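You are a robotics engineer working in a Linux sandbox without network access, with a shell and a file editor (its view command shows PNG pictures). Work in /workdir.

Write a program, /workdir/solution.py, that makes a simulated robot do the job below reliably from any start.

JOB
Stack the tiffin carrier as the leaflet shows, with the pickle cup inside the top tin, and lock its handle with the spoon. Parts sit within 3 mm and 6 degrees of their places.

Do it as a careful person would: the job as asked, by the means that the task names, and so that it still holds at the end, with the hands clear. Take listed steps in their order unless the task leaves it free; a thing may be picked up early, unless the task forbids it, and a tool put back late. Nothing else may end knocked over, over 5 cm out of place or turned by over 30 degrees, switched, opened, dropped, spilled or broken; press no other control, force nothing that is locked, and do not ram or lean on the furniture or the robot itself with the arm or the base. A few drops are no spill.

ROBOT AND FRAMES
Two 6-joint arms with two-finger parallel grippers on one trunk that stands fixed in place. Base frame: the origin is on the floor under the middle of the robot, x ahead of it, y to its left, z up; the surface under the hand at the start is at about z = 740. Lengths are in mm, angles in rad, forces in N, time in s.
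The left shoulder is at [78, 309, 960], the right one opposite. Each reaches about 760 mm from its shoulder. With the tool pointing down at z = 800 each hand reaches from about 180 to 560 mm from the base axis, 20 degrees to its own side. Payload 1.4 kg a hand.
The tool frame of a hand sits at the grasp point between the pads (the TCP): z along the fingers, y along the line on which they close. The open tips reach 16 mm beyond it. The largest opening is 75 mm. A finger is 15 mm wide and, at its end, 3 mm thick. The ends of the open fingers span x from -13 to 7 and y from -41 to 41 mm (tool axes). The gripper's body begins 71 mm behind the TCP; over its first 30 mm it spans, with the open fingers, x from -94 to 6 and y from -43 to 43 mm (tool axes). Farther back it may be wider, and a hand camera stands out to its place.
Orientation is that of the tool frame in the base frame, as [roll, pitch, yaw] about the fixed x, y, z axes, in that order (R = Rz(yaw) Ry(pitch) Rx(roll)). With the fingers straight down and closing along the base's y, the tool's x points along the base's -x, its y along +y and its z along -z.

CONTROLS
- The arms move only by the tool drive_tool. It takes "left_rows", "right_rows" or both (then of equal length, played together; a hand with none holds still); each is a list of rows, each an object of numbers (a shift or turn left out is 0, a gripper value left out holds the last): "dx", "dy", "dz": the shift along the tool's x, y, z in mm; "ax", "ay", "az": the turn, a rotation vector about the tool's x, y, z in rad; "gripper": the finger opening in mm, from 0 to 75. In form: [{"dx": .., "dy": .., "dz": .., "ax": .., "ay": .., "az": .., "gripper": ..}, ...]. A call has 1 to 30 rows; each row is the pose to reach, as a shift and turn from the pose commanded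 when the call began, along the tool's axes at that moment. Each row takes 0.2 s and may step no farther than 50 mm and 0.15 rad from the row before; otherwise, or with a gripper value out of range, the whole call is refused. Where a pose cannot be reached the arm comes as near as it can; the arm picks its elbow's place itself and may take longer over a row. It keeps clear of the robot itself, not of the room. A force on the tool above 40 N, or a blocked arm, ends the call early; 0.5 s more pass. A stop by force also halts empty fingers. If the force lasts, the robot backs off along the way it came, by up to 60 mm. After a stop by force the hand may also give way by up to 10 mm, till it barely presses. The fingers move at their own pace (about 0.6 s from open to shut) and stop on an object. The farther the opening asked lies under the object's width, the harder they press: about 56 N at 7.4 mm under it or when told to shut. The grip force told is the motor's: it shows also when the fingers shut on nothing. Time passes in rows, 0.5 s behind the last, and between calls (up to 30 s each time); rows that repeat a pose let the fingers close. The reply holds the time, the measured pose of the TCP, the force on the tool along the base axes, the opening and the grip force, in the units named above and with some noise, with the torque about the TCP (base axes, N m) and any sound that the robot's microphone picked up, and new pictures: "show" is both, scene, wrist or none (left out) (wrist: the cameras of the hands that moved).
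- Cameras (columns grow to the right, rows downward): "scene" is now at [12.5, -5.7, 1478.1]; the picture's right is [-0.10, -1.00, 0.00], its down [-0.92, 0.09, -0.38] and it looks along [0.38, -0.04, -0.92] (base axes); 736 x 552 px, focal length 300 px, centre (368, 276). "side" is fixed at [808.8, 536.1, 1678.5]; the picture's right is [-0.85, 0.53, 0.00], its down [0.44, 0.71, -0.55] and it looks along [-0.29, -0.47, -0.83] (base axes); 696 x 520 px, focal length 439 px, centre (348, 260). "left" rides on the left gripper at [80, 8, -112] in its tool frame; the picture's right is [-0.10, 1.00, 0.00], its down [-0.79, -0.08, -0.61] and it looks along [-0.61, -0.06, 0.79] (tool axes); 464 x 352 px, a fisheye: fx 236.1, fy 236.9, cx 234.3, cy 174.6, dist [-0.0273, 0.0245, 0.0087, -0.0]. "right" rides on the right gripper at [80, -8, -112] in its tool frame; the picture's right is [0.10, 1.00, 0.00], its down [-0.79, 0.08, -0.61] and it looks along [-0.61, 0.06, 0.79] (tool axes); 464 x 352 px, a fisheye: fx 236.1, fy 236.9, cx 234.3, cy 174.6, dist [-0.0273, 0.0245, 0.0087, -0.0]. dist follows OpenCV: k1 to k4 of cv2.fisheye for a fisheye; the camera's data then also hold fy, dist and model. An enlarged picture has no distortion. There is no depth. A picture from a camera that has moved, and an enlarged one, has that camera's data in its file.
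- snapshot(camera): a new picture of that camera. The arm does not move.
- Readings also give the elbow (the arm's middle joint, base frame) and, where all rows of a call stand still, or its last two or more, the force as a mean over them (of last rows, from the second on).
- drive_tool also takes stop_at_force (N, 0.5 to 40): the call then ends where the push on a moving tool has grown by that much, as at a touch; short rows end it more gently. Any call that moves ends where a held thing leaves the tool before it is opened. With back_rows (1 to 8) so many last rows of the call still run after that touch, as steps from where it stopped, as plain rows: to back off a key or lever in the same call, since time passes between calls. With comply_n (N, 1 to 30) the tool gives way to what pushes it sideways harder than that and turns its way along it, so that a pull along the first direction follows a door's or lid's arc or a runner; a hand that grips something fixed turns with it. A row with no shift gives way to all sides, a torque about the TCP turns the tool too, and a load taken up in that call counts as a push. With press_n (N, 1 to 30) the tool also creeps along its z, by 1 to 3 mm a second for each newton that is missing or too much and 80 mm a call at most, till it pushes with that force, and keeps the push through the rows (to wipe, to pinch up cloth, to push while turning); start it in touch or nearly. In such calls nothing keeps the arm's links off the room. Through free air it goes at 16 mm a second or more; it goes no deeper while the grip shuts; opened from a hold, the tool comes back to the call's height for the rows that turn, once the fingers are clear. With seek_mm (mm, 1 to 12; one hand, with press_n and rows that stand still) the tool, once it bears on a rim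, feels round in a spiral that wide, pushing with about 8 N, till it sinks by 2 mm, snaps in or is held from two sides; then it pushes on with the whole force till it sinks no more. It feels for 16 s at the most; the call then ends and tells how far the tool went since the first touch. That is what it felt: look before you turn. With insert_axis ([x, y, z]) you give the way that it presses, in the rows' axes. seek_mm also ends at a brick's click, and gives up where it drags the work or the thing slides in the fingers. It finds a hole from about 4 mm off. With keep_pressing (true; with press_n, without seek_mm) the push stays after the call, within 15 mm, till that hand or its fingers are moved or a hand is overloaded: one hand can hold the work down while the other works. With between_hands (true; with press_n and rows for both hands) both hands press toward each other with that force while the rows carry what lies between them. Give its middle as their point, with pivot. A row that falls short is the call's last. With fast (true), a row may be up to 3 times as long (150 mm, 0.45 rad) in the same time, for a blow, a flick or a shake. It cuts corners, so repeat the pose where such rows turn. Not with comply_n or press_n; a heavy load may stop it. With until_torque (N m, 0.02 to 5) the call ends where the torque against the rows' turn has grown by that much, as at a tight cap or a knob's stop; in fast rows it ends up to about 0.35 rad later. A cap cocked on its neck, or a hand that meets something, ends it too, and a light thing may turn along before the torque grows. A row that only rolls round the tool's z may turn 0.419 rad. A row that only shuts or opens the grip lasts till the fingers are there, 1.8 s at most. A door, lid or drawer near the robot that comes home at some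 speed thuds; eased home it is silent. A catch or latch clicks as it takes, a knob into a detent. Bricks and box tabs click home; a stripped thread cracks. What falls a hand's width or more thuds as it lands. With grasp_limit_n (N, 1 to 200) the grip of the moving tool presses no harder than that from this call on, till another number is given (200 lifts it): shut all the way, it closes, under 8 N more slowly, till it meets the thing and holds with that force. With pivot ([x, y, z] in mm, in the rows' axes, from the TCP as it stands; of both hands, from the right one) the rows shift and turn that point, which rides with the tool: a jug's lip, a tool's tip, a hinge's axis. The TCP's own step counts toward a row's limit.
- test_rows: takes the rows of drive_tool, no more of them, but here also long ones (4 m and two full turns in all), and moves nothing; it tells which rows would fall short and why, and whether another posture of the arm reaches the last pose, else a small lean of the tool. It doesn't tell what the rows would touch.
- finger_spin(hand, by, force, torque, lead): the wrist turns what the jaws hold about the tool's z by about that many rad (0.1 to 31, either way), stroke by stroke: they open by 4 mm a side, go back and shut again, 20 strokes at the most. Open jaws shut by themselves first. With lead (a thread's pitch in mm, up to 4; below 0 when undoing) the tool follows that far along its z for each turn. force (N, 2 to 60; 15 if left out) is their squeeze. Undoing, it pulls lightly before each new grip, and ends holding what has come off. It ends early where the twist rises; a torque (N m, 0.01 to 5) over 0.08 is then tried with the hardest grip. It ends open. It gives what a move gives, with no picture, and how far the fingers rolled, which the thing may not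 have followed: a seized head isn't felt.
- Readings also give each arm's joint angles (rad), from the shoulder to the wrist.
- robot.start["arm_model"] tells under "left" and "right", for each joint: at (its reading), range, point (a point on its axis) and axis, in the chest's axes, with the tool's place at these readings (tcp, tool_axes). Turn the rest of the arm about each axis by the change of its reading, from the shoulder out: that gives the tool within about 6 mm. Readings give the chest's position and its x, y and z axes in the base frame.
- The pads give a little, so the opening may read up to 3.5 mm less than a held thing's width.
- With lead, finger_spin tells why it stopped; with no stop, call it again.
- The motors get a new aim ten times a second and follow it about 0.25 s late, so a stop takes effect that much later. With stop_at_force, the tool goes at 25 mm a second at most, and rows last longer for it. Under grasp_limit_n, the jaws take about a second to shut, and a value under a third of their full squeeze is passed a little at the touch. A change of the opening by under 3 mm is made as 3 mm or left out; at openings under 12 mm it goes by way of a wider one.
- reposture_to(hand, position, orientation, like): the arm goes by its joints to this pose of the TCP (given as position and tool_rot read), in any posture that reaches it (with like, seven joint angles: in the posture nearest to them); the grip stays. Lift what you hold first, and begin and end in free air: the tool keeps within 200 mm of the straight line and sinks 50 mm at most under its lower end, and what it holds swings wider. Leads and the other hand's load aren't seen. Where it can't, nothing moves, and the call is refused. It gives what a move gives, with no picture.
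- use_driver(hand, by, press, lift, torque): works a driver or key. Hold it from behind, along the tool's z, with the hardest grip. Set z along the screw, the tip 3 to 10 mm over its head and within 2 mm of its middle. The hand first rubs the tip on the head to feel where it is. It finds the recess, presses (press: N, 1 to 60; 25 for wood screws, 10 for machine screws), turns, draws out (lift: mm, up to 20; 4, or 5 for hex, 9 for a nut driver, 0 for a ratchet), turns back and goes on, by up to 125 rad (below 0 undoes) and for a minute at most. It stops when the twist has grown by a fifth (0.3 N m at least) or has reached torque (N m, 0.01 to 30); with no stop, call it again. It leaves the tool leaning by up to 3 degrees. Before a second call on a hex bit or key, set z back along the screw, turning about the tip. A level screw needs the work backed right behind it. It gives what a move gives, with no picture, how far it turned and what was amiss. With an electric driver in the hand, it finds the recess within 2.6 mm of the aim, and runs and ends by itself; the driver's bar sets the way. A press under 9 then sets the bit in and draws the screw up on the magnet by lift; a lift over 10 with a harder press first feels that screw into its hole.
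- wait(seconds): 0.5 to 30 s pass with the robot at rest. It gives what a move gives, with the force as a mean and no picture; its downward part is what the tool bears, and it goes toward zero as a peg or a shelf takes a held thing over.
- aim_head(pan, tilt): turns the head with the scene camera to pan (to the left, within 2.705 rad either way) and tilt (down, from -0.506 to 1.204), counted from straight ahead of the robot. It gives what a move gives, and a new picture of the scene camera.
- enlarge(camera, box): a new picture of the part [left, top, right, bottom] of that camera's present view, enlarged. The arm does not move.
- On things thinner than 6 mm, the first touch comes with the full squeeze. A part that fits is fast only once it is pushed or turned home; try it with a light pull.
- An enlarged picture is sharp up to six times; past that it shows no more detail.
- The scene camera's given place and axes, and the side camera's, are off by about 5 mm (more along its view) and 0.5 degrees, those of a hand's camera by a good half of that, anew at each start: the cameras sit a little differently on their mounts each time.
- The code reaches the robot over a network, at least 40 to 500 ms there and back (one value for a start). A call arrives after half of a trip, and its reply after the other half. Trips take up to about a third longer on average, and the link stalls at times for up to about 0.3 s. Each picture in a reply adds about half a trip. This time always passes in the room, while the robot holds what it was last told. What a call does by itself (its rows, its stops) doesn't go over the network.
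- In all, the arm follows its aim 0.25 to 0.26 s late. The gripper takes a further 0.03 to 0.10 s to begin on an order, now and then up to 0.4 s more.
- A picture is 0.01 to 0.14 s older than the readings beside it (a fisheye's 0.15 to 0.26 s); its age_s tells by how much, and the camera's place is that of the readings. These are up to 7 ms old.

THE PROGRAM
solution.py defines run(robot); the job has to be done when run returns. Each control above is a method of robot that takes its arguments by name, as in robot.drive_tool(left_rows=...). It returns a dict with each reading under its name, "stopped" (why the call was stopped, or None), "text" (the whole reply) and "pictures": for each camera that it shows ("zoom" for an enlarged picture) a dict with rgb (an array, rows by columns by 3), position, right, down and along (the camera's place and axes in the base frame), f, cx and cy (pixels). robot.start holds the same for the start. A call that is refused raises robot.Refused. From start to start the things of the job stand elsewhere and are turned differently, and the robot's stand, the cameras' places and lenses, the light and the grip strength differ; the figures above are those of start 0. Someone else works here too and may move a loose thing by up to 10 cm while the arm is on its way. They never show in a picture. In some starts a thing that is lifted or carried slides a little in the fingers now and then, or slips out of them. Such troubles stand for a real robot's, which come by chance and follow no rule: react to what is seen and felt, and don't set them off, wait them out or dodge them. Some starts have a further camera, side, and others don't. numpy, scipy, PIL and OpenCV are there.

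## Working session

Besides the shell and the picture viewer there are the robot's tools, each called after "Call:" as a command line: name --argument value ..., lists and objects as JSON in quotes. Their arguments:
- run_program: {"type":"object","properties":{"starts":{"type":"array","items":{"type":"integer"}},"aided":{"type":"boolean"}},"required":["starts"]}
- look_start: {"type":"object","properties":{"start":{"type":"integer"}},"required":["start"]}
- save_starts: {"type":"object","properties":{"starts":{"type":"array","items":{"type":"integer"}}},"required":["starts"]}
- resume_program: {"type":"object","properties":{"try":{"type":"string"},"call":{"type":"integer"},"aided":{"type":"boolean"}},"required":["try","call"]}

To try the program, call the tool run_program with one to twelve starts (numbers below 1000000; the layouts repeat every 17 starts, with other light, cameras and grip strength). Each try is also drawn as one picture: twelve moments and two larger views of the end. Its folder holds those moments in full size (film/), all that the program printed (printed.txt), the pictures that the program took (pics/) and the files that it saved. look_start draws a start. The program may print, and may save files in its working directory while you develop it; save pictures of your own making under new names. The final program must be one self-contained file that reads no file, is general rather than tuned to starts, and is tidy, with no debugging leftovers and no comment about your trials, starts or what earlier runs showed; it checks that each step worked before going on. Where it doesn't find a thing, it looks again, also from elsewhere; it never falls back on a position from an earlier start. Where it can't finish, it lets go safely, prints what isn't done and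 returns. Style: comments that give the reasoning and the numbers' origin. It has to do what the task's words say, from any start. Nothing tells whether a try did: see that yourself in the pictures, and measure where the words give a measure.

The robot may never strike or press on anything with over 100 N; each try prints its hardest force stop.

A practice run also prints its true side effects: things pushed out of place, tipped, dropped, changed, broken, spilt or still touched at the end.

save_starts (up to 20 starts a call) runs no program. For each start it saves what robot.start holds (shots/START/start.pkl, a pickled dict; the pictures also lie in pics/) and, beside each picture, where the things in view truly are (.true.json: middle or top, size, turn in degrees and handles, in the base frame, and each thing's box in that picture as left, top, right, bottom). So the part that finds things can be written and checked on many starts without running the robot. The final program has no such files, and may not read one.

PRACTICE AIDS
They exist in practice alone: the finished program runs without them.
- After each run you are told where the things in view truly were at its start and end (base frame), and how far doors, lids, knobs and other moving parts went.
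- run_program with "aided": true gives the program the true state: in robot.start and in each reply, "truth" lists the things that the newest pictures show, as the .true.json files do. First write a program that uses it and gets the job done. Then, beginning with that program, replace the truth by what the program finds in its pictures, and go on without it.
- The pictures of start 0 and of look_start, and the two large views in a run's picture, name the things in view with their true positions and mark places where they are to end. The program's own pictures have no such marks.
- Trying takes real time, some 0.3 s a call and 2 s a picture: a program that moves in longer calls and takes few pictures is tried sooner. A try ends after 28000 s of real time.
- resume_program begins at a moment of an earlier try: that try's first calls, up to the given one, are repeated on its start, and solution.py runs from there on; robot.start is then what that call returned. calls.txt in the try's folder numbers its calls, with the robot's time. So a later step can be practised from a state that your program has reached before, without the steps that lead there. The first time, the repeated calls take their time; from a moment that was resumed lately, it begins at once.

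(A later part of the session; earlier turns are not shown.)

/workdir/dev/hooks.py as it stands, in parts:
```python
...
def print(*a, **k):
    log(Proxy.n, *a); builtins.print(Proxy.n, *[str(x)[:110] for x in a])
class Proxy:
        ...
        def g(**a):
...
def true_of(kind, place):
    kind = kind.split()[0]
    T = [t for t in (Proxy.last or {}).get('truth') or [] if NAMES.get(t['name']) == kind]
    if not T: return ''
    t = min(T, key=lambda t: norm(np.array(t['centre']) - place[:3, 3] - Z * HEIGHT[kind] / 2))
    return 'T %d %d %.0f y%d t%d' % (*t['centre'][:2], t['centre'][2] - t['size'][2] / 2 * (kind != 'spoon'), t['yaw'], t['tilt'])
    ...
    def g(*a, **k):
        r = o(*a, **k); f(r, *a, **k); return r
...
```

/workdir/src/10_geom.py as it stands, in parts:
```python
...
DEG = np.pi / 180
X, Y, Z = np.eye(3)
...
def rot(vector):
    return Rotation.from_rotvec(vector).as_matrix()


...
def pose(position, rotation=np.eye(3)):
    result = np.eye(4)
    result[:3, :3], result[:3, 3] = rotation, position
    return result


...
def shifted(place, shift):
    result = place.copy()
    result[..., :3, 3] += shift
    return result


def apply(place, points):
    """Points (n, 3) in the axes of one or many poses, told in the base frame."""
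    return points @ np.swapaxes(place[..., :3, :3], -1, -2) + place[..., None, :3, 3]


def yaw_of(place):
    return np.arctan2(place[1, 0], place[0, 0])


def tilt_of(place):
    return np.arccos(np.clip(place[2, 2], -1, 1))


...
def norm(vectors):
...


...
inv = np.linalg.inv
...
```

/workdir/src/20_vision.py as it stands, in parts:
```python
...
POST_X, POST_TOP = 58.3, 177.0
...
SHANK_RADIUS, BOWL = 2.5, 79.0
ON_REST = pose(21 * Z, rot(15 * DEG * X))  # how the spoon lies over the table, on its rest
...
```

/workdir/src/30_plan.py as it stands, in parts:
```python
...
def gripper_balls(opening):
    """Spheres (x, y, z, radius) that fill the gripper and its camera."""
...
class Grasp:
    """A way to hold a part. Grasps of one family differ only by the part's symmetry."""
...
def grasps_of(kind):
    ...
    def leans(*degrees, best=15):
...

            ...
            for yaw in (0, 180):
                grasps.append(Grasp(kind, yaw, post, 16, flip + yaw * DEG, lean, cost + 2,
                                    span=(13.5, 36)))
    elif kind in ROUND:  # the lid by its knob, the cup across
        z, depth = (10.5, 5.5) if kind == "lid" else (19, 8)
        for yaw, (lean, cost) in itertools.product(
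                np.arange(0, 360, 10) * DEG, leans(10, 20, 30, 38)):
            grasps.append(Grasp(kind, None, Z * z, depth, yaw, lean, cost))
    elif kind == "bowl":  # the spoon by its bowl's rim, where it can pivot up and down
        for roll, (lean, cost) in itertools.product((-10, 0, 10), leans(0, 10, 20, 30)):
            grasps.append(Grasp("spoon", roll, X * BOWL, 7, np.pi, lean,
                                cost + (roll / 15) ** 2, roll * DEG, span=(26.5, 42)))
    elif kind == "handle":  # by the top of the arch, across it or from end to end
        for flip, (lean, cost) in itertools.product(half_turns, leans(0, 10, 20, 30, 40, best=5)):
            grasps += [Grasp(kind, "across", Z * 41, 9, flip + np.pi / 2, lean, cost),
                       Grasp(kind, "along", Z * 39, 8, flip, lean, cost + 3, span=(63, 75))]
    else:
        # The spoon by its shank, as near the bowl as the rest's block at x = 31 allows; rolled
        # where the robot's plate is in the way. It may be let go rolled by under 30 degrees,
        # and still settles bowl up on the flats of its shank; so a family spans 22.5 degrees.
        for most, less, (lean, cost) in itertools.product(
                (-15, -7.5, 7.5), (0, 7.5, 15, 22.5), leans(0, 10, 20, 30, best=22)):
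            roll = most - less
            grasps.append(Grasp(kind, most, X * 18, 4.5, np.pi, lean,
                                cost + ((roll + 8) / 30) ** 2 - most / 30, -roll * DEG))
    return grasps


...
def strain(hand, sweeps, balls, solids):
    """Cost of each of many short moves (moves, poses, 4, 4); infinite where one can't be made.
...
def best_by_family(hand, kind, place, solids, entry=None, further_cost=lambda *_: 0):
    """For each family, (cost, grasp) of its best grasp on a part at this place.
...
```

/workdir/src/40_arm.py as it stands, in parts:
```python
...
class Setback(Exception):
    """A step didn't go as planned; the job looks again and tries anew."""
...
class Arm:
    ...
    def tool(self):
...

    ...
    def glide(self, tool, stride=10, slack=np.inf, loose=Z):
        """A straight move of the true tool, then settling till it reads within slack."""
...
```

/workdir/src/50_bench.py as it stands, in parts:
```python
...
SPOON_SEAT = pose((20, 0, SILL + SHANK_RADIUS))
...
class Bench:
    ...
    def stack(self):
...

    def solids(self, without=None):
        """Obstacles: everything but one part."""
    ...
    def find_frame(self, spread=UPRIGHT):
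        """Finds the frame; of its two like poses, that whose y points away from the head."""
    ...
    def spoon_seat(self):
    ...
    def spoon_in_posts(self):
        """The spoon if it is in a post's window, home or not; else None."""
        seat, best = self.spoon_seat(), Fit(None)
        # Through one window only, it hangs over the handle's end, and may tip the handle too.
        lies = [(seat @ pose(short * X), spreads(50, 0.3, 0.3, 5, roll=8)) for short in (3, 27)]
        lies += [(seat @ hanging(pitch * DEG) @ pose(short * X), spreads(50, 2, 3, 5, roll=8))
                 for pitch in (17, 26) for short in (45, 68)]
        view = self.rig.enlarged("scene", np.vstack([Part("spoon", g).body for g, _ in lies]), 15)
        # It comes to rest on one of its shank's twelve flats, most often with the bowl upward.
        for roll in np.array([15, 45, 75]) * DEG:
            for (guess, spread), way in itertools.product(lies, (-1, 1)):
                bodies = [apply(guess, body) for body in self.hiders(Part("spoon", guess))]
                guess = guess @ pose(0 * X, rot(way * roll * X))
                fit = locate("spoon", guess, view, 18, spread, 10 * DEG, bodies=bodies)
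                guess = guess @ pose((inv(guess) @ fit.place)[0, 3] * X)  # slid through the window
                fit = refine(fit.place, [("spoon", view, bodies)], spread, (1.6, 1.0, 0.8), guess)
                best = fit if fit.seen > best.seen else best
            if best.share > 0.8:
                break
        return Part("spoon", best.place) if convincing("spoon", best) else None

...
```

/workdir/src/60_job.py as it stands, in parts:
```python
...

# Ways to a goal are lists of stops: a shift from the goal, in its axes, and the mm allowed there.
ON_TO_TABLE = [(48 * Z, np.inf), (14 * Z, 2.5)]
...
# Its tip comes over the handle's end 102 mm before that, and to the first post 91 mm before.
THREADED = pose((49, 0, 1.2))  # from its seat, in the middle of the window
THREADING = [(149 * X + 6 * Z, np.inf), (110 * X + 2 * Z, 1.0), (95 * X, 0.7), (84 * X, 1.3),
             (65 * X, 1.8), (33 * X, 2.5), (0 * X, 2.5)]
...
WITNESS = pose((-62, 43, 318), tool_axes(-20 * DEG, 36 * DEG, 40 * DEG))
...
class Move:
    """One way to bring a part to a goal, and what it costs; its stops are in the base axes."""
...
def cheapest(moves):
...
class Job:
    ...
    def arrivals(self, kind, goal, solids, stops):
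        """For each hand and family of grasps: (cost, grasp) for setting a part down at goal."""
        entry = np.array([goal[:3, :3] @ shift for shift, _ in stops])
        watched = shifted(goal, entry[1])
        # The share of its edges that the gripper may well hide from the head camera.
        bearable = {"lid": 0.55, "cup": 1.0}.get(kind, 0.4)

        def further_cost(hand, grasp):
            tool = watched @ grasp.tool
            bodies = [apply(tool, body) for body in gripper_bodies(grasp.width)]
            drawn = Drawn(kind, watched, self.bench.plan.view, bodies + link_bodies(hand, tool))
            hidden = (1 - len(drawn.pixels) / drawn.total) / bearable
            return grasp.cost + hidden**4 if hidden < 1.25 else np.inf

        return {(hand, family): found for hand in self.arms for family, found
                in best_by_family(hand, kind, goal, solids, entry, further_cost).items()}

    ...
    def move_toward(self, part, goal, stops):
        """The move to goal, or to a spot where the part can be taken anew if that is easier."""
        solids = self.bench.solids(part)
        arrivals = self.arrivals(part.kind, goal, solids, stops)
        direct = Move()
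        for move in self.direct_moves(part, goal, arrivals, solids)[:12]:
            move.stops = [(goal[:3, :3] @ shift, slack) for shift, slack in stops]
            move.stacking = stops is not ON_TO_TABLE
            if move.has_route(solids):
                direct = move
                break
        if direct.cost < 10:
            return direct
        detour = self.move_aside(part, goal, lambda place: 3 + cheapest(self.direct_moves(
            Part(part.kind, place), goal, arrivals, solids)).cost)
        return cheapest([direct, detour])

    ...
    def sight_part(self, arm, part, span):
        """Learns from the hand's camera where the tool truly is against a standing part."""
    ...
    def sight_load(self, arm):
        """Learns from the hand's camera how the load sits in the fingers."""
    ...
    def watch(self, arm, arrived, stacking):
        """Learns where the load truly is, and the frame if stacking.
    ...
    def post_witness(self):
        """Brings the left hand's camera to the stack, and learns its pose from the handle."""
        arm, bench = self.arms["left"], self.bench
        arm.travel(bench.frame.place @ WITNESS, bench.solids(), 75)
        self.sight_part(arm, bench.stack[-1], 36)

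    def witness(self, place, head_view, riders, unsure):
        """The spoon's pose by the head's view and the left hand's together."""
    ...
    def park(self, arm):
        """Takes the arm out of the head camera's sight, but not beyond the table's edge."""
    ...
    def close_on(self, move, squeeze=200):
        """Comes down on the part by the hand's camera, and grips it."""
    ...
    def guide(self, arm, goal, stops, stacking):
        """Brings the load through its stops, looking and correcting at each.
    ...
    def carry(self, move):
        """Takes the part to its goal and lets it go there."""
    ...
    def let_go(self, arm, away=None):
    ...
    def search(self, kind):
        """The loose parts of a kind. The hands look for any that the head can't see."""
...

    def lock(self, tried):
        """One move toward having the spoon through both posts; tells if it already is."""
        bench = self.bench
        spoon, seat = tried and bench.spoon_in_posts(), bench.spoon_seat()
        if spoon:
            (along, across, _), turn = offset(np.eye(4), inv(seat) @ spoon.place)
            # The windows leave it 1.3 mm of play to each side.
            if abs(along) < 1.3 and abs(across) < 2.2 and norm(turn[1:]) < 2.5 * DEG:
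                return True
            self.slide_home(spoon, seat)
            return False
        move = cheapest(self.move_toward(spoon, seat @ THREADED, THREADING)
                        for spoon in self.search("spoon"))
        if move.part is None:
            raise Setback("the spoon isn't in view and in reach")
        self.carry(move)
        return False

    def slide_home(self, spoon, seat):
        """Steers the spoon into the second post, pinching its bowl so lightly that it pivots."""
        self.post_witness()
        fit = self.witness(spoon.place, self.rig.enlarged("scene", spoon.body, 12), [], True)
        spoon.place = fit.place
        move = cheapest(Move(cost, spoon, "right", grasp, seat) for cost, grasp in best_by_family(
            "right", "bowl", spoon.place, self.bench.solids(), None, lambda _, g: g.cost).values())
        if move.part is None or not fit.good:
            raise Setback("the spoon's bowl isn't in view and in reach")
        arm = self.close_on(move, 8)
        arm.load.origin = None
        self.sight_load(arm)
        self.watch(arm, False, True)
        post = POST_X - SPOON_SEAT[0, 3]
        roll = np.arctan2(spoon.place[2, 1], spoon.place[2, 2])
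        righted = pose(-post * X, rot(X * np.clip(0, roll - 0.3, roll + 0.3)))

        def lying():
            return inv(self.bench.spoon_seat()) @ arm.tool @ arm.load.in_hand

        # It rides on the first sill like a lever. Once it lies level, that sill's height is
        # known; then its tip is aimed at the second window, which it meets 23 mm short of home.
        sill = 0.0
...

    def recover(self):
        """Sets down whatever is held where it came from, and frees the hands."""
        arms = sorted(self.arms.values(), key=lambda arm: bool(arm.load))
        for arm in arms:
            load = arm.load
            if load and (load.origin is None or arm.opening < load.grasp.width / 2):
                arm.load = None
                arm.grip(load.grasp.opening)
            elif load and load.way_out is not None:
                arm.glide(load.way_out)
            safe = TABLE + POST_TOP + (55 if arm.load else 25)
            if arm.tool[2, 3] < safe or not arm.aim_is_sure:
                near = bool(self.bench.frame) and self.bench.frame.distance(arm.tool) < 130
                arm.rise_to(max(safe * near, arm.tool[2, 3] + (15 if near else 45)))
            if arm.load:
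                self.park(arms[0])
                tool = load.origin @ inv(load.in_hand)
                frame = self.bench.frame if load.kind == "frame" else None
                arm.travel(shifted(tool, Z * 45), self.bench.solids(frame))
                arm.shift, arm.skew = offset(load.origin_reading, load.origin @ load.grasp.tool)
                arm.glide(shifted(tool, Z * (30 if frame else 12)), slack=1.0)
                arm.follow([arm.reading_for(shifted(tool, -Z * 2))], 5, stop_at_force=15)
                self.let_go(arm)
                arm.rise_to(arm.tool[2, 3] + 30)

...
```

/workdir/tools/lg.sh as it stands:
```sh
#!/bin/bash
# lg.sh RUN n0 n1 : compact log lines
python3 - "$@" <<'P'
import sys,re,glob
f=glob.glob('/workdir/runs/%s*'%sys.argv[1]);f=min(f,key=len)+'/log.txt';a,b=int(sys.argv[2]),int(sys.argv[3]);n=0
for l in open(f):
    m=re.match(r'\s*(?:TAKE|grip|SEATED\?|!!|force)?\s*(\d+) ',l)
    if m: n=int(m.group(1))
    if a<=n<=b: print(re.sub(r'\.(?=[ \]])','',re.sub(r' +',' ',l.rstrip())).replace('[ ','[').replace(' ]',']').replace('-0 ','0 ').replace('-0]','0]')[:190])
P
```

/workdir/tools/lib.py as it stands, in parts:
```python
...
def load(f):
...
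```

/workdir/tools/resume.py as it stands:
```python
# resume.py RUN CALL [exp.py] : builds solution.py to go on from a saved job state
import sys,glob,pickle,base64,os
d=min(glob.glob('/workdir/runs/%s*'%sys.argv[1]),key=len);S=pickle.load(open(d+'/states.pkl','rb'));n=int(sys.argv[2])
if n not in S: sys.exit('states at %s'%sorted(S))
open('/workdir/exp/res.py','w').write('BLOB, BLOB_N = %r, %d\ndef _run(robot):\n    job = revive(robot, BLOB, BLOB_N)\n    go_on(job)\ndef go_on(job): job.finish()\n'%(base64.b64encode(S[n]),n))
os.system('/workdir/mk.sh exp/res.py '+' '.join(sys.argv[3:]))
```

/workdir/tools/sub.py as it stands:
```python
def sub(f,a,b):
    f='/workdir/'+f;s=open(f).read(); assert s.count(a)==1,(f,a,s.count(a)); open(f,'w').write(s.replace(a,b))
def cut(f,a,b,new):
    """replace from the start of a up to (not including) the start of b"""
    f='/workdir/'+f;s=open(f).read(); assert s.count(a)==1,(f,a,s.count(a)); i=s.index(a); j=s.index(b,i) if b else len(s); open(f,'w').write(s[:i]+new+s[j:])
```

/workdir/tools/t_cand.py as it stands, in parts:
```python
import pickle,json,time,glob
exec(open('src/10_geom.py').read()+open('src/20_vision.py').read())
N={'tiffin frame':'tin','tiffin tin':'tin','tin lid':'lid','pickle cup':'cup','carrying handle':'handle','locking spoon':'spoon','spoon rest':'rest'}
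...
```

```bash
cd /workdir; python3 - <<'E'
exec(open('tools/sub.py').read())
sub('src/50_bench.py',"best = fit if fit.seen > best.seen else best\n            if best.share > 0.8:","best = fit if fit.seen > best.seen and fit.place[2, 2] > 0 else best\n            if best.share > 0.8:")
E
cat > exp/e26.py <<'E'
def go_on(job):
    b=job.bench;arm=job.arms['right']
    for depth,roll,side in [(13,0,0),(13,-10,0),(13,10,0),(13,0,3),(13,0,-3),(13,-10,3),(13,-10,-3),(13,20,0),(13,-20,0),(13,30,0),(13,-30,0),(7,-10,0)]:
        s=b.spoon_in_posts()
        P=inv(b.spoon_seat())@s.place;e=Rotation.from_matrix(P[:3,:3]).as_euler('xyz',degrees=True)
        gs=[Grasp("spoon", roll, X * BOWL+Y*side, depth, np.pi, l*DEG, 0, roll * DEG, span=(26.5, 44)) for l in (10,20,0,30)]
        c=strain('right',s.place@np.array([g.tool@g.way_in for g in gs]),gripper_balls(44),b.solids())
        print('lies',P[:3,3],e,'next',depth,roll,side,c)
        if abs(e[0])>50: break
        if not np.isfinite(c.min()): continue
        try:
            job.close_on(Move(0,s,'right',gs[np.argmin(c+[0,.1,.5,.5])],s.place),8)
            print('   held',arm.opening);job.sight_load(arm);job.let_go(arm)
        except Setback as x:
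            print('   ',x);job.recover()
        job.park(arm)
E
python3 tools/resume.py 036_start7 453 exp/e26.py
```

```text
(no output)
```

Call:
resume_program --try "036_start7" --call 453 --aided true

```text
start 7: the program ran to its end; ended at 920 s after 90 calls; force stops 0; side effects: none; picture: runs/037_start7/film.png
truly, at the start (base frame, mm): tiffin frame middle [567.0, 101.0, 829.0], turned -84.0 degrees; tiffin tin middle [529.0, 279.0, 764.0], turned -52.0 degrees; tin lid middle [334.0, 223.0, 750.0], turned -98.0 degrees; tiffin tin middle [556.0, -68.0, 764.0], turned 23.0 degrees; tin lid middle [313.0, -231.0, 750.0], turned -114.0 degrees; tiffin tin middle [514.0, 496.0, 764.0], turned 77.0 degrees; tin lid middle [554.0, -297.0, 750.0], turned 24.0 degrees; pickle cup middle [311.0, 400.0, 752.0], turned 30.0 degrees; carrying handle middle [413.0, 97.0, 763.0], turned -178.0 degrees; locking spoon middle [293.0, 0.0, 761.0], turned -80.0 degrees; spoon rest middle [293.0, 5.0, 752.0], turned -80.0 degrees
truly, at the end (base frame, mm): tiffin frame middle [402.0, 2.0, 829.0], turned -92.0 degrees; tiffin tin middle [403.0, 2.0, 862.0], turned -92.0 degrees; tin lid middle [403.0, 1.0, 878.0], turned 159.0 degrees; tiffin tin middle [403.0, 2.0, 769.0], turned 88.0 degrees; tin lid middle [403.0, 3.0, 785.0], turned 154.0 degrees; tiffin tin middle [403.0, 2.0, 815.0], turned -92.0 degrees; tin lid middle [403.0, 3.0, 832.0], turned 32.0 degrees; pickle cup middle [402.0, 1.0, 854.0], turned 10.0 degrees; carrying handle middle [401.0, 3.0, 912.0], turned 88.0 degrees; locking spoon middle [399.0, -69.0, 895.0], turned -89.0 degrees
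455 lies [51.8 -0.4 -3. ] [-13.8  16.9   1.6] next 13 0 0 [inf 2.5 inf 2.6]
464    held 27.0
469 lies [50.3 -1.3 -1.2] [-14.8  15.9   0.6] next 13 -10 0 [0.2 0.1 0.4 0.1]
479    held 26.6
484 lies [50.5 -1.2 -1.4] [-14.6  16.3   1.2] next 13 10 0 [inf inf inf inf]
485 lies [50.5 -1.1 -1.6] [-14.3  16.3   1.1] next 13 0 3 [inf 2.9 inf 2.8]
495    held 27.0
500 lies [50.3 -1.3 -0.8] [-14.3  17.    2.8] next 13 0 -3 [inf inf inf inf]
501 lies [49.8 -0.9 -1. ] [-14.1  16.4   2.2] next 13 -10 3 [0.2 0.1 0.4 0.1]
511    held 26.6
516 lies [50.8 -0.6 -1.2] [-13.6  17.2   5.5] next 13 -10 -3 [0.3 0.2 0.4 0.3]
525    held 26.6
530 lies [51.3 -0.4 -2.1] [-13.7  17.3   4.3] next 13 20 0 [inf inf inf inf]
531 lies [51.3 -0.4 -2.1] [-13.7  17.3   4.3] next 13 -20 0 [0. 0. 0. 0.]
540     the fingers missed the spoon
Traceback (most recent call last):
  File "solution.py", line 2248, in run
    try: _run(Proxy(robot))
         ~~~~^^^^^^^^^^^^^^
  File "solution.py", line 2255, in _run
    go_on(job)
    ~~~~~^^^^^
  File "solution.py", line 2261, in go_on
    P=inv(b.spoon_seat())@s.place;e=Rotation.from_matrix(P[:3,:3]).as_euler('xyz',degrees=True)
                          ^^^^^^^
AttributeError: 'NoneType' object has no attribute 'place'

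spo@455 spo@469 spo@485 spo@501 spo@516 spo@531 cpu 27
```

```bash
cd /workdir
python3 - <<'E'
exec(open('tools/sub.py').read())
f='src/30_plan.py'
cut(f,'''    elif kind == "bowl":''','''    elif kind == "handle":  # by the top''','''    elif kind == "bowl":
        # The spoon by its bowl's rim, where it can pivot up and down. The fingers have to meet
        # it squarely: 20 degrees askew, it rolls out from between them.
        for roll, (lean, cost) in itertools.product((-5, 0, 5), leans(0, 10, 20, 30)):
            grasps.append(Grasp("spoon", roll, X * BOWL, 13, np.pi, lean,
                                cost + abs(roll) / 3, roll * DEG, span=(26.5, 42)))
''')
cut(f,'''        # where the robot's plate is in the way. It may''','''    return grasps
''','''        # where the robot's plate is in the way. It may be let go 7.5 degrees off the flat on
        # which it lay, and still settles on that; so much a family spans.
        for most, less, (lean, cost) in itertools.product(
                np.arange(-30, 8, 7.5), (0, 7.5), leans(0, 10, 20, 30, best=22)):
            roll = most - less
            grasps.append(Grasp(kind, most, X * 18, 4.5, np.pi, lean,
                                cost + ((roll + 8) / 25) ** 2, -roll * DEG))
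''')
f='src/60_job.py'
sub(f,"THREADED = pose((49, 0, 1.2))  # from its seat, in the middle of the window","THREADED = pose((49, 0, 1.2), ON_REST[:3, :3])  # from its seat, in the middle of the window")
sub(f,'''# Ways to a goal are lists of stops: a shift from the goal, in its axes, and the mm allowed there.''','''# Ways to a goal are lists of stops: a shift from it, in its axes laid level, and the mm allowed.''')
sub(f,"entry = np.array([goal[:3, :3] @ shift for shift, _ in stops])","entry = np.array([shift for shift, _ in stops])")
sub(f,'''        solids = self.bench.solids(part)
        arrivals = self.arrivals(part.kind, goal, solids, stops)
''','''        solids, stacking = self.bench.solids(part), stops is not ON_TO_TABLE
        stops = [(rot(Z * yaw_of(goal)) @ shift, slack) for shift, slack in stops]
        arrivals = self.arrivals(part.kind, goal, solids, stops)
''')
sub(f,'''            move.stops = [(goal[:3, :3] @ shift, slack) for shift, slack in stops]
            move.stacking = stops is not ON_TO_TABLE
''','''            move.stops, move.stacking = stops, stacking
''')
sub(f,'''        self.sight_part(arm, bench.stack[-1], 36)

''','''        self.sight_part(arm, bench.stack[-1], 40)
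        arm.glide(bench.frame.place @ WITNESS)
        self.sight_part(arm, bench.stack[-1], 12)

''')
cut(f,"    def lock(self, tried)","    def recover(self)",'''    def lock(self, tried):
        """One move toward having the spoon through both posts; tells if it already is."""
        bench = self.bench
        spoon, seat = tried and bench.spoon_in_posts(), bench.spoon_seat()
        if not spoon:
            move = cheapest(self.move_toward(spoon, seat @ THREADED, THREADING)
                            for spoon in self.search("spoon"))
            if move.part is None:
                raise Setback("the spoon isn't in view and in reach")
            self.carry(move)
            return False
        lie = inv(seat) @ spoon.place
        # The windows leave it 1.3 mm of play to each side, which counts toward the 3 mm allowed.
        if abs(lie[0, 3]) < 1.6 and abs(lie[1, 3]) < 2.2 and norm(lie[1:3, 0]) < 2.5 * DEG:
            return True
        move = cheapest(Move(cost, spoon, "right", grasp, seat) for cost, grasp in best_by_family(
            "right", "bowl", spoon.place, bench.solids(), None, lambda _, g: g.cost).values())
        if move.part:
            self.slide_home(move)
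        elif lie[0, 3] > 25:
            self.roll_spoon(spoon)
        else:
            raise Setback("the spoon's bowl isn't in reach")
        return False

    def roll_spoon(self, spoon):
        """Takes the hanging spoon by its neck, and rolls it toward where its bowl can be pinched."""
        wrong = roll_of(spoon.place) - roll_of(THREADED)
        turn = np.clip(-wrong, -35 * DEG, 35 * DEG)
        grasp = Grasp("spoon", "neck", 42 * X, 9, np.pi, 20 * DEG, 0, wrong + turn / 2, (4.5, 22))
        move = Move(0, spoon, "right", grasp, spoon.place @ pose(0 * X, rot(turn * X)))
        arm = self.close_on(move)
        arm.load.origin = None
        arm.glide(move.goal @ inv(arm.load.in_hand))
        self.let_go(arm)

    def slide_home(self, move, nudge=3.5, roll=3):
        """Steers the spoon into the second post, pinching its bowl so lightly that it pivots."""
        arm, seat = self.close_on(move, 8), self.bench.spoon_seat
        arm.load.origin = None
        post, righted = POST_X - SPOON_SEAT[0, 3], rot(roll * DEG * X)

        def lying():
            return inv(seat()) @ arm.tool @ arm.load.in_hand

        # Laid level, it no longer tips the handle, and shows to the left hand under the arch.
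        arm.glide(seat() @ pose(lying()[0, 3] * X, righted) @ inv(arm.load.in_hand), 7)
        self.post_witness()
        self.watch(arm, True, True)
        # It rides on the first sill like a lever. Once it lies level, that sill's height is
        # known; then its tip is aimed at the second window, which it meets 23 mm short of home.
        sill, home = 0.0, -1.3  # the opening fingers draw it back by that much
        for stops in ([(47, 2.2)], [(29, 0.8), (16, 1.6), (home, 1.6)]):
            goal = (seat() @ pose((post, 0, sill), rot(Y * (1 - sill) / (2 * POST_X)))
                    @ pose(-post * X, righted))
            self.guide(arm, goal, [(short * goal[:3, 0], slack) for short, slack in stops
                                   if short < lying()[0, 3] + 9], True)
            here = lying()
            sill = np.clip(here[2, 3] + here[2, 0] * (post - here[0, 3]), -1.5, 1.5)
        for _ in range(3):
            short = lying()[0, 3] - home
            if abs(short) < 0.7:
                break
            arm.glide(shifted(arm.tool, -short * seat()[:3, 0]), slack=0.5, loose=0 * Z)
            self.watch(arm, False, True)
        # With its bowl level, it stands on an edge of its shank; the window's side keeps it so.
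        across = apply(lying(), BOWL * X[None])[0, 1]
        arm.glide(shifted(arm.tool, -(nudge + across) * seat()[:3, 1]), 2)
        self.let_go(arm)

''')
sub('src/10_geom.py',"def tilt_of(",'''def roll_of(place):
    return np.arctan2(place[2, 1], place[2, 2])


def tilt_of(''')
E
cat > exp/e27.py <<'E'
def go_on(job):
    b=job.bench;arm=job.arms['right']
    for nudge,roll in [(3.5,3),(3.5,3),(3.5,4),(2.5,3),(4.5,3),(3.5,3),(0,0)]:
        b.find_frame();s=b.spoon_in_posts()
        P=inv(b.spoon_seat())@s.place;e=Rotation.from_matrix(P[:3,:3]).as_euler('xyz',degrees=True)
        print('lies',P[:3,3],e,true_of('spoon',s.place),b.frame.place[:2,3],'%.1f'%(yaw_of(b.frame.place)/DEG),'next',nudge,roll)
        if not nudge: break
        move = cheapest(Move(cost, s, "right", grasp, s.place) for cost, grasp in best_by_family("right", "bowl", s.place, b.solids(), None, lambda _, g: g.cost).values())
        try: job.slide_home(move,nudge,roll)
        except Setback as x:
            print('   ',x);job.recover()
        job.park(arm)
E
python3 tools/resume.py 036_start1 492 exp/e27.py
```

```text
(no output)
```

Call:
resume_program --try "036_start1" --call 492 --aided true

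```text
start 1: the program ran to its end; ended at 1350 s after 203 calls; force stops 0; side effects: none; picture: runs/038_start1/film.png
truly, at the start (base frame, mm): tiffin frame middle [471.0, 62.0, 829.0], turned 19.0 degrees; tiffin tin middle [494.0, 285.0, 764.0], turned -44.0 degrees; tin lid middle [318.0, 217.0, 750.0], turned -90.0 degrees; tiffin tin middle [563.0, -114.0, 764.0], turned -89.0 degrees; tin lid middle [279.0, -187.0, 750.0], turned -120.0 degrees; tiffin tin middle [476.0, 460.0, 764.0], turned -176.0 degrees; tin lid middle [561.0, -388.0, 750.0], turned -158.0 degrees; pickle cup middle [251.0, 406.0, 752.0], turned 146.0 degrees; carrying handle middle [336.0, 70.0, 763.0], turned -99.0 degrees; locking spoon middle [207.0, 123.0, 761.0], turned -98.0 degrees; spoon rest middle [208.0, 129.0, 752.0], turned -98.0 degrees
truly, at the end (base frame, mm): tiffin frame middle [374.0, -3.0, 829.0], turned 88.0 degrees; tiffin tin middle [373.0, -3.0, 815.0], turned -92.0 degrees; tin lid middle [374.0, -2.0, 785.0], turned -2.0 degrees; tiffin tin middle [374.0, -2.0, 862.0], turned -93.0 degrees; tin lid middle [373.0, -2.0, 832.0], turned -132.0 degrees; tiffin tin middle [374.0, -3.0, 769.0], turned 88.0 degrees; tin lid middle [374.0, -1.0, 878.0], turned -91.0 degrees; pickle cup middle [374.0, -2.0, 854.0], turned -20.0 degrees; carrying handle middle [374.0, -2.0, 911.0], turned 87.0 degrees; locking spoon middle [372.0, -22.0, 896.0], turned -93.0 degrees; spoon rest middle [208.0, 129.0, 752.0], turned -98.0 degrees; leaflet middle [745.0, 269.0, 873.0], turned -90.0 degrees
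495 lies [47.  -1.4  0.3] [14.8 15.8 -1.3] T 371 -69 896 y-92 t22 [369.2   1.2] -91.5 next 3.5 3
558 lies [ 0.8 -0.7  0. ] [ 4.4 -0.  -0. ] T 372 -23 896 y-92 t3 [369.2   1.1] -91.8 next 3.5 3
583 lies [-0.6 -0.7  0. ] [ 3.2 -0.  -0.1] T 372 -22 896 y-92 t2 [369.1   1.1] -91.7 next 3.5 4
610 lies [-0.7 -0.   0. ] [ 4.3 -0.1 -1. ] T 373 -22 896 y-93 t3 [369.1   1.1] -91.8 next 2.5 3
633 lies [-0.8 -0.4  0. ] [19.2 -0.1  0.1] T 373 -22 896 y-92 t15 [369.1   1.1] -91.8 next 4.5 3
665 lies [ 0.8 -0.1  0. ] [-14.3  -0.    0. ] T 372 -23 896 y-92 t15 [369.1   1.1] -91.8 next 3.5 3
695 lies [-0.8 -0.3  0. ] [ 7.3 -0.1 -0.6] T 372 -22 896 y-93 t5 [369.   1.] -91.9 next 0 0
spo@495 spo@558 spo@583 spo@610 spo@633 spo@665 cpu 21
```

```bash
cd /workdir; tools/lg.sh 038_start1 495 557 | grep -v "examine\|spoon_in_posts\|watch frame\|watch spoon\|stereo" | cut -c1-125; tools/lg.sh 038_start1 634 664 | grep  "tip\|grip" | cut -c1-125;  echo; tools/lg.sh 036_start8 498 604 | grep -v "spoon_in_posts\|examine frame\|spoon 0.[0-3]" | cut -c1-170
```

```text
495 lies [47 -1.4 0.3] [14.8 15.8 -1.3] T 371 -69 896 y-92 t22 [369.2 1.2] -91.5 next 3.5 3
TAKE 495 t=0 spoon right [366.3 -65.6 898] -> [366.3 -65.6 898] lean 10 cost 0.1 0
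 grip 496 42 -> 42.5 shift [0 0 0] skew [0 0 0] sag [-0.5 -3.4 1.4 -0.2 0.1 -0.7] F [0.7 1.8 -0.7]
 498 sight_part spoon 0.89/0.62 [368.2 -71 900.4] t21.4 y-93 d[1.9 -5.4 2.4] r[2.4 2.7 0.5] F[2 0 -1] T 371 -69 896 y-92 t22
 500 sight_part spoon 0.95/0.62 [367.5 -65.3 897.6] t21.9 y-93 d[1.2 0.4 -0.4] r[0.6 -0.2 -0.4] F[-1 -1 1] T 371 -69 896 y-92
 502 sight_part spoon 0.96/0.56 [365.3 -63.3 897.1] t21.5 y-93 d[-1 2.3 -0.9] r[0.1 0 0.3] F[1 -1 2] T 371 -69 896 y-92 t22
 504 sight_part spoon 0.95/0.55 [367 -66.3 898.3] t21.4 y-93 d[0.7 -0.7 0.3] r[0 0 -0.2] F[1 0 1] T 371 -69 896 y-92 t22
 506 sight_part spoon 0.95/0.54 [366.5 -65.8 897.9] t21.4 y-93 d[0.2 -0.2 -0.1] r[0 0 -0.1] F[-1 -1 -1] T 371 -69 896 y-92 t2
 grip 507 0 -> 27.1 shift [-4.8 5.2 2.9] skew [-3.1 -2.5 0] sag [-2.3 -3.9 0.8 0.9 0.4 0.6] F [-1 0.5 0.2]
 510 sight_part handle 0.78/0.78 [381.1 -13.2 902] t5.3 y-96 d[11.8 -14.1 13.7] r[-1.3 -5.1 -3.8] F[-2 1 -2] T 374 -2 888 y88
 512 sight_part handle 0.73/0.73 [369.1 1 889.4] t0.3 y-92 d[-0.2 0.1 1.1] r[0 -0.2 0] F[-2 2 -2] T 374 -2 888 y88 t0
 513 sight_load spoon 0.66/0.41 [367.2 -65.9 898.9] t3.9 y-91 d[0 0.2 1.2] r[1 -0.5 0] F[-2 2 -2] T 372 -70 896 y-91 t4
 in hand off [0 -0.1 -1.5] [0.5 -1 0]
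 grip 554 42 -> 41.8 shift [-1.7 6.4 -2.1] skew [0.2 -2.8 2.5] sag [-0.6 -5.2 -0.2 -0.2 0.6 0.1] F [1.5 0.1 -0.4]
 grip 642 0 -> 27.3 shift [-4 5.2 0.8] skew [-2.3 -6.5 0.4] sag [0.6 -2.4 1.8 -1.2 -0.8 -0.1] F [-1.3 -0.7 -0.2]
 grip 661 42 -> 42.2 shift [-2.9 5 -1.2] skew [-1.9 -6.4 1.1] sag [0.2 -3.4 2.5 -1.5 -1.6 0.3] F [3.2 -0.1 0.2]

 499 examine handle 0.87/0.87 [350 -1.6 889.7] t1.9 y-95 d[-1.7 -0.6 1.4] r[0 1.8 -0.3] F[0 -1 1] T 352 -5 888 y-95 t0
SEATED? 499 7 handle [-1.7 -0.6 1.4] [0 1.8 -0.3]
 -> True
 506 sight_part handle 0.86/0.59 [349.1 4.2 893.8] t2.0 y-93 d[-1.7 5.9 5.4] r[1.6 1.3 1.9] F[-2 -3 -1] T 352 -5 888 y-95 t0
 508 examine spoon 0.67/0.67 [188.8 213 752.9] t17.0 y-91 d[-0.2 4 -8.1] r[1.2 -1.9 -0.8] F[-2 -3 -1] T 181 210 761 y-90 t15
TAKE 509 t=768 spoon right [188.8 206.9 761] -> [346.3 -69.9 899] lean 30 cost 4.3 -15
 grip 510 15 -> 15.1 shift [0 0 0] skew [0 0 0] sag [0 -1.1 0.4 -0.1 0.4 0.2] F [2.4 0 0.9]
 512 sight_part spoon 0.44/0.30 [180.2 213 784.9] t36.7 y-87 d[-8.7 6.1 23.9] r[-2.1 -21.7 4] F[-2 -5 1] T 181 210 761 y-90 t15
512 Trying again: the spoon isn't where it was
 reposture 514 [213.3 158.7 863.7] [213.0, 158.4, 863.0] None
 grip 523 75 -> 74.9 shift [0 0 0] skew [0 0 0] sag [0 -0.3 0.1 0 0.1 0.1] F [0.9 0.3 -1.2]
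 525 sight_part handle 0.87/0.60 [349 4 894.2] t1.9 y-93 d[-1.7 5.7 5.7] r[1.5 1.1 1.9] F[-3 -3 -1] T 352 -5 888 y-95 t0
 527 examine spoon 0.67/0.67 [188.4 210.7 753.9] t18.1 y-91 d[-0.6 1.7 -7.1] r[-1.2 -3 -0.5] F[-3 -3 -1] T 181 210 761 y-90 t15
TAKE 528 t=797 spoon right [188.5 205.4 761] -> [346.2 -69.9 899.1] lean 20 cost 4.9 -15
 grip 529 15 -> 14.8 shift [0 0 0] skew [0 0 0] sag [0 -0.1 0 0 0 0] F [0.4 -0.1 1]
531 Trying again: the spoon isn't where it was
 grip 541 75 -> 74.9 shift [0 0 0] skew [0 0 0] sag [0 0 0 0 0 0] F [-0.8 1.2 -1.5]
 543 sight_part handle 0.87/0.60 [349 3.9 893.4] t1.5 y-93 d[-1.6 5.6 4.9] r[1.2 1 1.6] F[-3 -3 -1] T 352 -5 888 y-95 t0
 545 examine spoon 0.66/0.66 [187.5 212.7 756.7] t16.6 y-91 d[1.5 0.7 -4.3] r[1.1 -1.6 -0.8] F[-3 -3 -1] T 181 210 761 y-90 t15
TAKE 546 t=826 spoon right [187.5 209.4 761] -> [346.2 -69.9 899.2] lean 30 cost 5.9 -15
 grip 547 15 -> 15.5 shift [0 0 0] skew [0 0 0] sag [0 0 0 0 0 0] F [1.8 -0.5 1.1]
 549 sight_part spoon 0.83/0.74 [174.2 224.3 772.4] t16.3 y-89 d[-13.4 14.9 11.4] r[2.4 -1.2 1.3] F[-1 -4 1] T 181 210 761 y-90 t15
 553 sight_part spoon 0.86/0.86 [188.1 210.1 763.3] t14.8 y-91 d[0.6 0.7 2.3] r[0.4 0.2 -0.3] F[0 3 -1] T 181 210 761 y-90 t15
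 !! 554 None ["right hand out of reach, approached as far as the arm can: row 5 (row 5: the arm would meet the robot's body; short by 5.0 mm and 0.0 rad)"]
554 Trying again: the right arm was stopped: out of reach
 reposture 556 [183.6 200.4 835.4] [183.4, 199.5, 834.3] None
 grip 565 75 -> 74.9 shift [0 0 0] skew [0 0 0] sag [0.2 0.3 -1.9 0.9 0.5 1.3] F [1.5 -1.6 1.1]
 567 sight_part handle 0.88/0.61 [349.3 4.2 893.5] t1.6 y-93 d[-1.4 5.9 4.9] r[1.2 1.1 1.6] F[-2 -2 0] T 352 -5 888 y-95 t0
 569 examine spoon 0.67/0.67 [187.4 212.5 756.6] t16.7 y-91 d[1.4 0.5 -4.4] r[1.1 -1.7 -0.7] F[-2 -2 0] T 181 210 761 y-90 t15
TAKE 570 t=865 spoon right [187.4 209.2 761] -> [346.1 -69.9 899.3] lean 20 cost 6.7 -15
 grip 571 15 -> 15.5 shift [0 0 0] skew [0 0 0] sag [0 0.1 -0.5 0.2 0.1 0.3] F [1.7 -1.1 0.9]
 573 sight_part spoon 0.76/0.51 [173.1 224 771.4] t16.2 y-89 d[-14.3 14.8 10.4] r[2.6 -1 1.6] F[-3 -6 0] T 181 210 761 y-90 t15
 578 sight_part spoon 0.86/0.86 [188 209.7 762.6] t14.9 y-91 d[0.6 0.5 1.6] r[0.1 0.1 -0.4] F[-2 -4 0] T 181 210 761 y-90 t15
 !! 580 None ["right hand out of reach, approached as far as the arm can: row 1 (row 1: the arm would meet the robot's body; short by 4.0 mm and 0.017 rad)"]
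580 Trying again: the right arm was stopped: out of reach
 !! 581 None ["right hand out of reach, approached as far as the arm can: row 4 (row 4: the arm would meet the robot's body; short by 4.0 mm and 0.0 rad)"]
581 Trying again: the right arm was stopped: out of reach
 !! 582 None ["right hand out of reach, approached as far as the arm can: row 4 (row 4: the arm would meet the robot's body; short by 4.0 mm and 0.0 rad)"]
582 Trying again: the right arm was stopped: out of reach
 reposture 584 [182.5 207.3 871] [182.6, 206.2, 869.5] None
 grip 593 75 -> 74.9 shift [0 0 0] skew [0 0 0] sag [0.4 -2.4 1.9 -3.3 0.1 -0.5] F [-0.4 0.5 -0.2]
 595 sight_part handle 0.90/0.63 [349 4.2 893.6] t1.6 y-93 d[-1.6 5.9 5] r[1.3 1 1.6] F[-2 -4 -2] T 352 -5 888 y-95 t0
 597 examine spoon 0.68/0.68 [187.1 210.5 755.8] t17.5 y-91 d[1.1 1.5 -5.2] r[-1.2 -2.5 -0.5] F[-2 -4 -2] T 181 210 761 y-90 t15
TAKE 598 t=910 spoon right [187.2 206.6 761] -> [346.2 -69.9 899.3] lean 30 cost 7.4 -15
 grip 599 15 -> 14.8 shift [0 0 0] skew [0 0 0] sag [0.1 -0.6 0.5 -0.8 0 -0.1] F [0.7 -0.5 0.8]
 601 sight_part spoon 0.40/0.32 [179.8 214 779.9] t30.8 y-86 d[-7.3 7.4 18.9] r[-0.9 -15.8 4.2] F[-2 -4 1] T 181 210 761 y-90 t15
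603 Not done, as the spoon isn't where it was Still to go on: spoon.
```

```bash
cd /workdir; python3 tools/show.py 036_start8 4 440 508 512 531 549 553 573 601; sed -n '/^def gripper_bodies/,/^class Grasp/p' src/30_plan.py
```

```text
def gripper_bodies(opening, fingers_only=False):
    """Convex bodies, 2 mm oversize, that cover the gripper in a picture."""
    bodies = []
    for s, levels in itertools.product((-1, 1), ((18, -12), (-12, -31), (-31, -50, -66))):
        bodies.append(np.array([(x, s * y, z) for z in levels
                                for x in (finger_section(z)[0] - 2, 7)
                                for y in (opening / 2 - 1, opening / 2 + 2 + finger_section(z)[1])]))
    bodies.append(corners((-44, 0, -79), (52, 46, 15)))
    if not fingers_only:
        bodies += [drum(33, -200, -90, (-44, 0, 0)), corners((30, 0, -124), (50, 13, 8)),
                   corners((89, 0, -124), (20, 24, 20))]
    return bodies


def link_bodies(hand, tool):
    """Convex bodies that cover the wrist and the forearm in a picture."""
    ball = LINK_RADIUS * unit(np.array(list(itertools.product((-1, 0, 1), repeat=3))))
    wrist, _, end, *_, elbow = link_points(hand, tool[None])[0]
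    return [np.vstack([ball + end, ball + other]) for other in (wrist, elbow)]


def part_body(kind):
    """Points whose hull holds the part."""
    if kind == "handle":
        return np.vstack([corners((0, 0, 2.5), (71, 14, 2.5)), corners((0, 0, 23), (9, 32, 23))])
    if kind == "spoon":
        return np.vstack([corners((0, 0, 0), (100, 2.5, 2.5)), corners((BOWL, 0, -2), (15, 14, 3))])
    body = drum(RADIUS[kind], 0, HEIGHT[kind])
    if kind == "tin":
        return np.vstack([body, corners((0, 0, 36), (64, 11, 7))])
    if kind == "frame":
        return np.vstack([body, corners((0, 0, POST_TOP), (60, 7, 0))])
    return body


def part_balls(kind):
    if kind == "spoon":
        return np.array([(x, 0, 0, 12 if x > 60 else 4) for x in np.linspace(-96, 88, 12)])
    if kind == "handle":
        return np.array([(x, y, 5, 6) for x in np.linspace(-66, 66, 9) for y in (-9, 9)]
                        + [(0, y, z, 10) for y in (-24, 24) for z in (10, 36)])
    points = [drum(RADIUS[kind] - 6, 7, max(HEIGHT[kind] - 7, 7)), [(0, 0, 7)]]
    if kind == "tin":
        points.append(corners((0, 0, 36), (58, 5, 0))[::2])
    if kind == "frame":
        points.append([(x, 0, z) for x in (-POST_X, POST_X) for z in range(30, 180, 20)])
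    return np.pad(np.vstack(points), ((0, 0), (0, 1)), constant_values=7.0)


def moved_balls(place, balls):
    return np.column_stack([apply(place, balls[:, :3]), balls[:, 3]])


def laden_balls(opening, kind, in_hand):
    return np.vstack([gripper_balls(opening), moved_balls(in_hand, part_balls(kind))])


class Solid:
    """An obstacle: a box, or with a bore an upright tube (bore 0: a cylinder)."""

    def __init__(self, place, middle, half, bore=None):
        self.place, self.half, self.bore = place @ pose(middle), np.array(half, float), bore

    def distance(self, points):
        local = np.abs((points - self.place[:3, 3]) @ self.place[:3, :3])
        if self.bore is None:
            beyond = local - self.half
        else:
            radius = np.hypot(local[..., 0], local[..., 1])
            wall = np.maximum(radius - self.half[0], self.bore - radius)
            beyond = np.stack([wall, local[..., 2] - self.half[2]], axis=-1)
        return norm(np.maximum(beyond, 0)) + np.minimum(beyond.max(axis=-1), 0)


def block(x0, x1, y0, y1, z0, z1):
    low, high = np.array([x0, y0, z0]), np.array([x1, y1, z1])
    return Solid(np.eye(4), (low + high) / 2, (high - low) / 2)


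def part_solids(kind, place):
    if kind == "handle":
        return [Solid(place, (0, 0, 2.5), (71, 14, 2.5)), Solid(place, (0, 0, 23), (9, 32, 23))]
    if kind == "spoon":
        return [Solid(place, (0, 0, -8), (100, 20, 14))]  # with the rest under it
    radius, half = RADIUS[kind], HEIGHT[kind] / 2
    solids = [Solid(place, Z * half, (radius, radius, half), 53 if kind == "tin" else 0)]
    for s in (-1, 1):
        if kind == "tin":
            solids.append(Solid(place, (59 * s, 0, 36), (5, 11, 7)))
        if kind == "frame":
            solids.append(Solid(place, (POST_X * s, 0, POST_TOP / 2), (1.5, 7, POST_TOP / 2)))
    return solids


# The robot's mounting plate, head column and arm feet, from the head camera's pictures. The
# plate has 12 mm added, by which the robot itself keeps off it.
ROBOT = [block(-80, 162, -440, 440, 785, 860), Solid(np.eye(4), (0, 0, 1200), (50, 50, 400), 0)]
ROBOT += [Solid(np.eye(4), foot, (50, 50, 120), 0) for foot in ARM_FOOT.values()]


def least_gaps(points, radii, solids):
    """For each set of balls, the least gap to the obstacles, up to 60 mm."""
    gaps, middles = np.full(len(points), 60.0), points.mean(axis=1)
    extent = (norm(points - middles[:, None]) + radii).max()
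    for solid in solids:
        near = solid.distance(middles) < extent + 60
        if near.any():
            gaps[near] = np.minimum(gaps[near], (solid.distance(points[near]) - radii).min(axis=1))
    return gaps


def clearance(hand, tools, balls, solids):
    """At each tool pose, the least gap that the arm and the balls on its tool leave."""
    points, radii = apply(tools, balls[:, :3]), balls[:, 3]
    # Fingertips and held parts may come right down to the table; larger balls may not.
    over_table = (points[..., 2] - radii - TABLE + np.where(radii < 13, 25, 0)).min(axis=1)
    return np.minimum.reduce([over_table, least_gaps(points, radii, solids),
                              least_gaps(link_points(hand, tools), LINK_RADIUS, solids)])


class Grasp:
```

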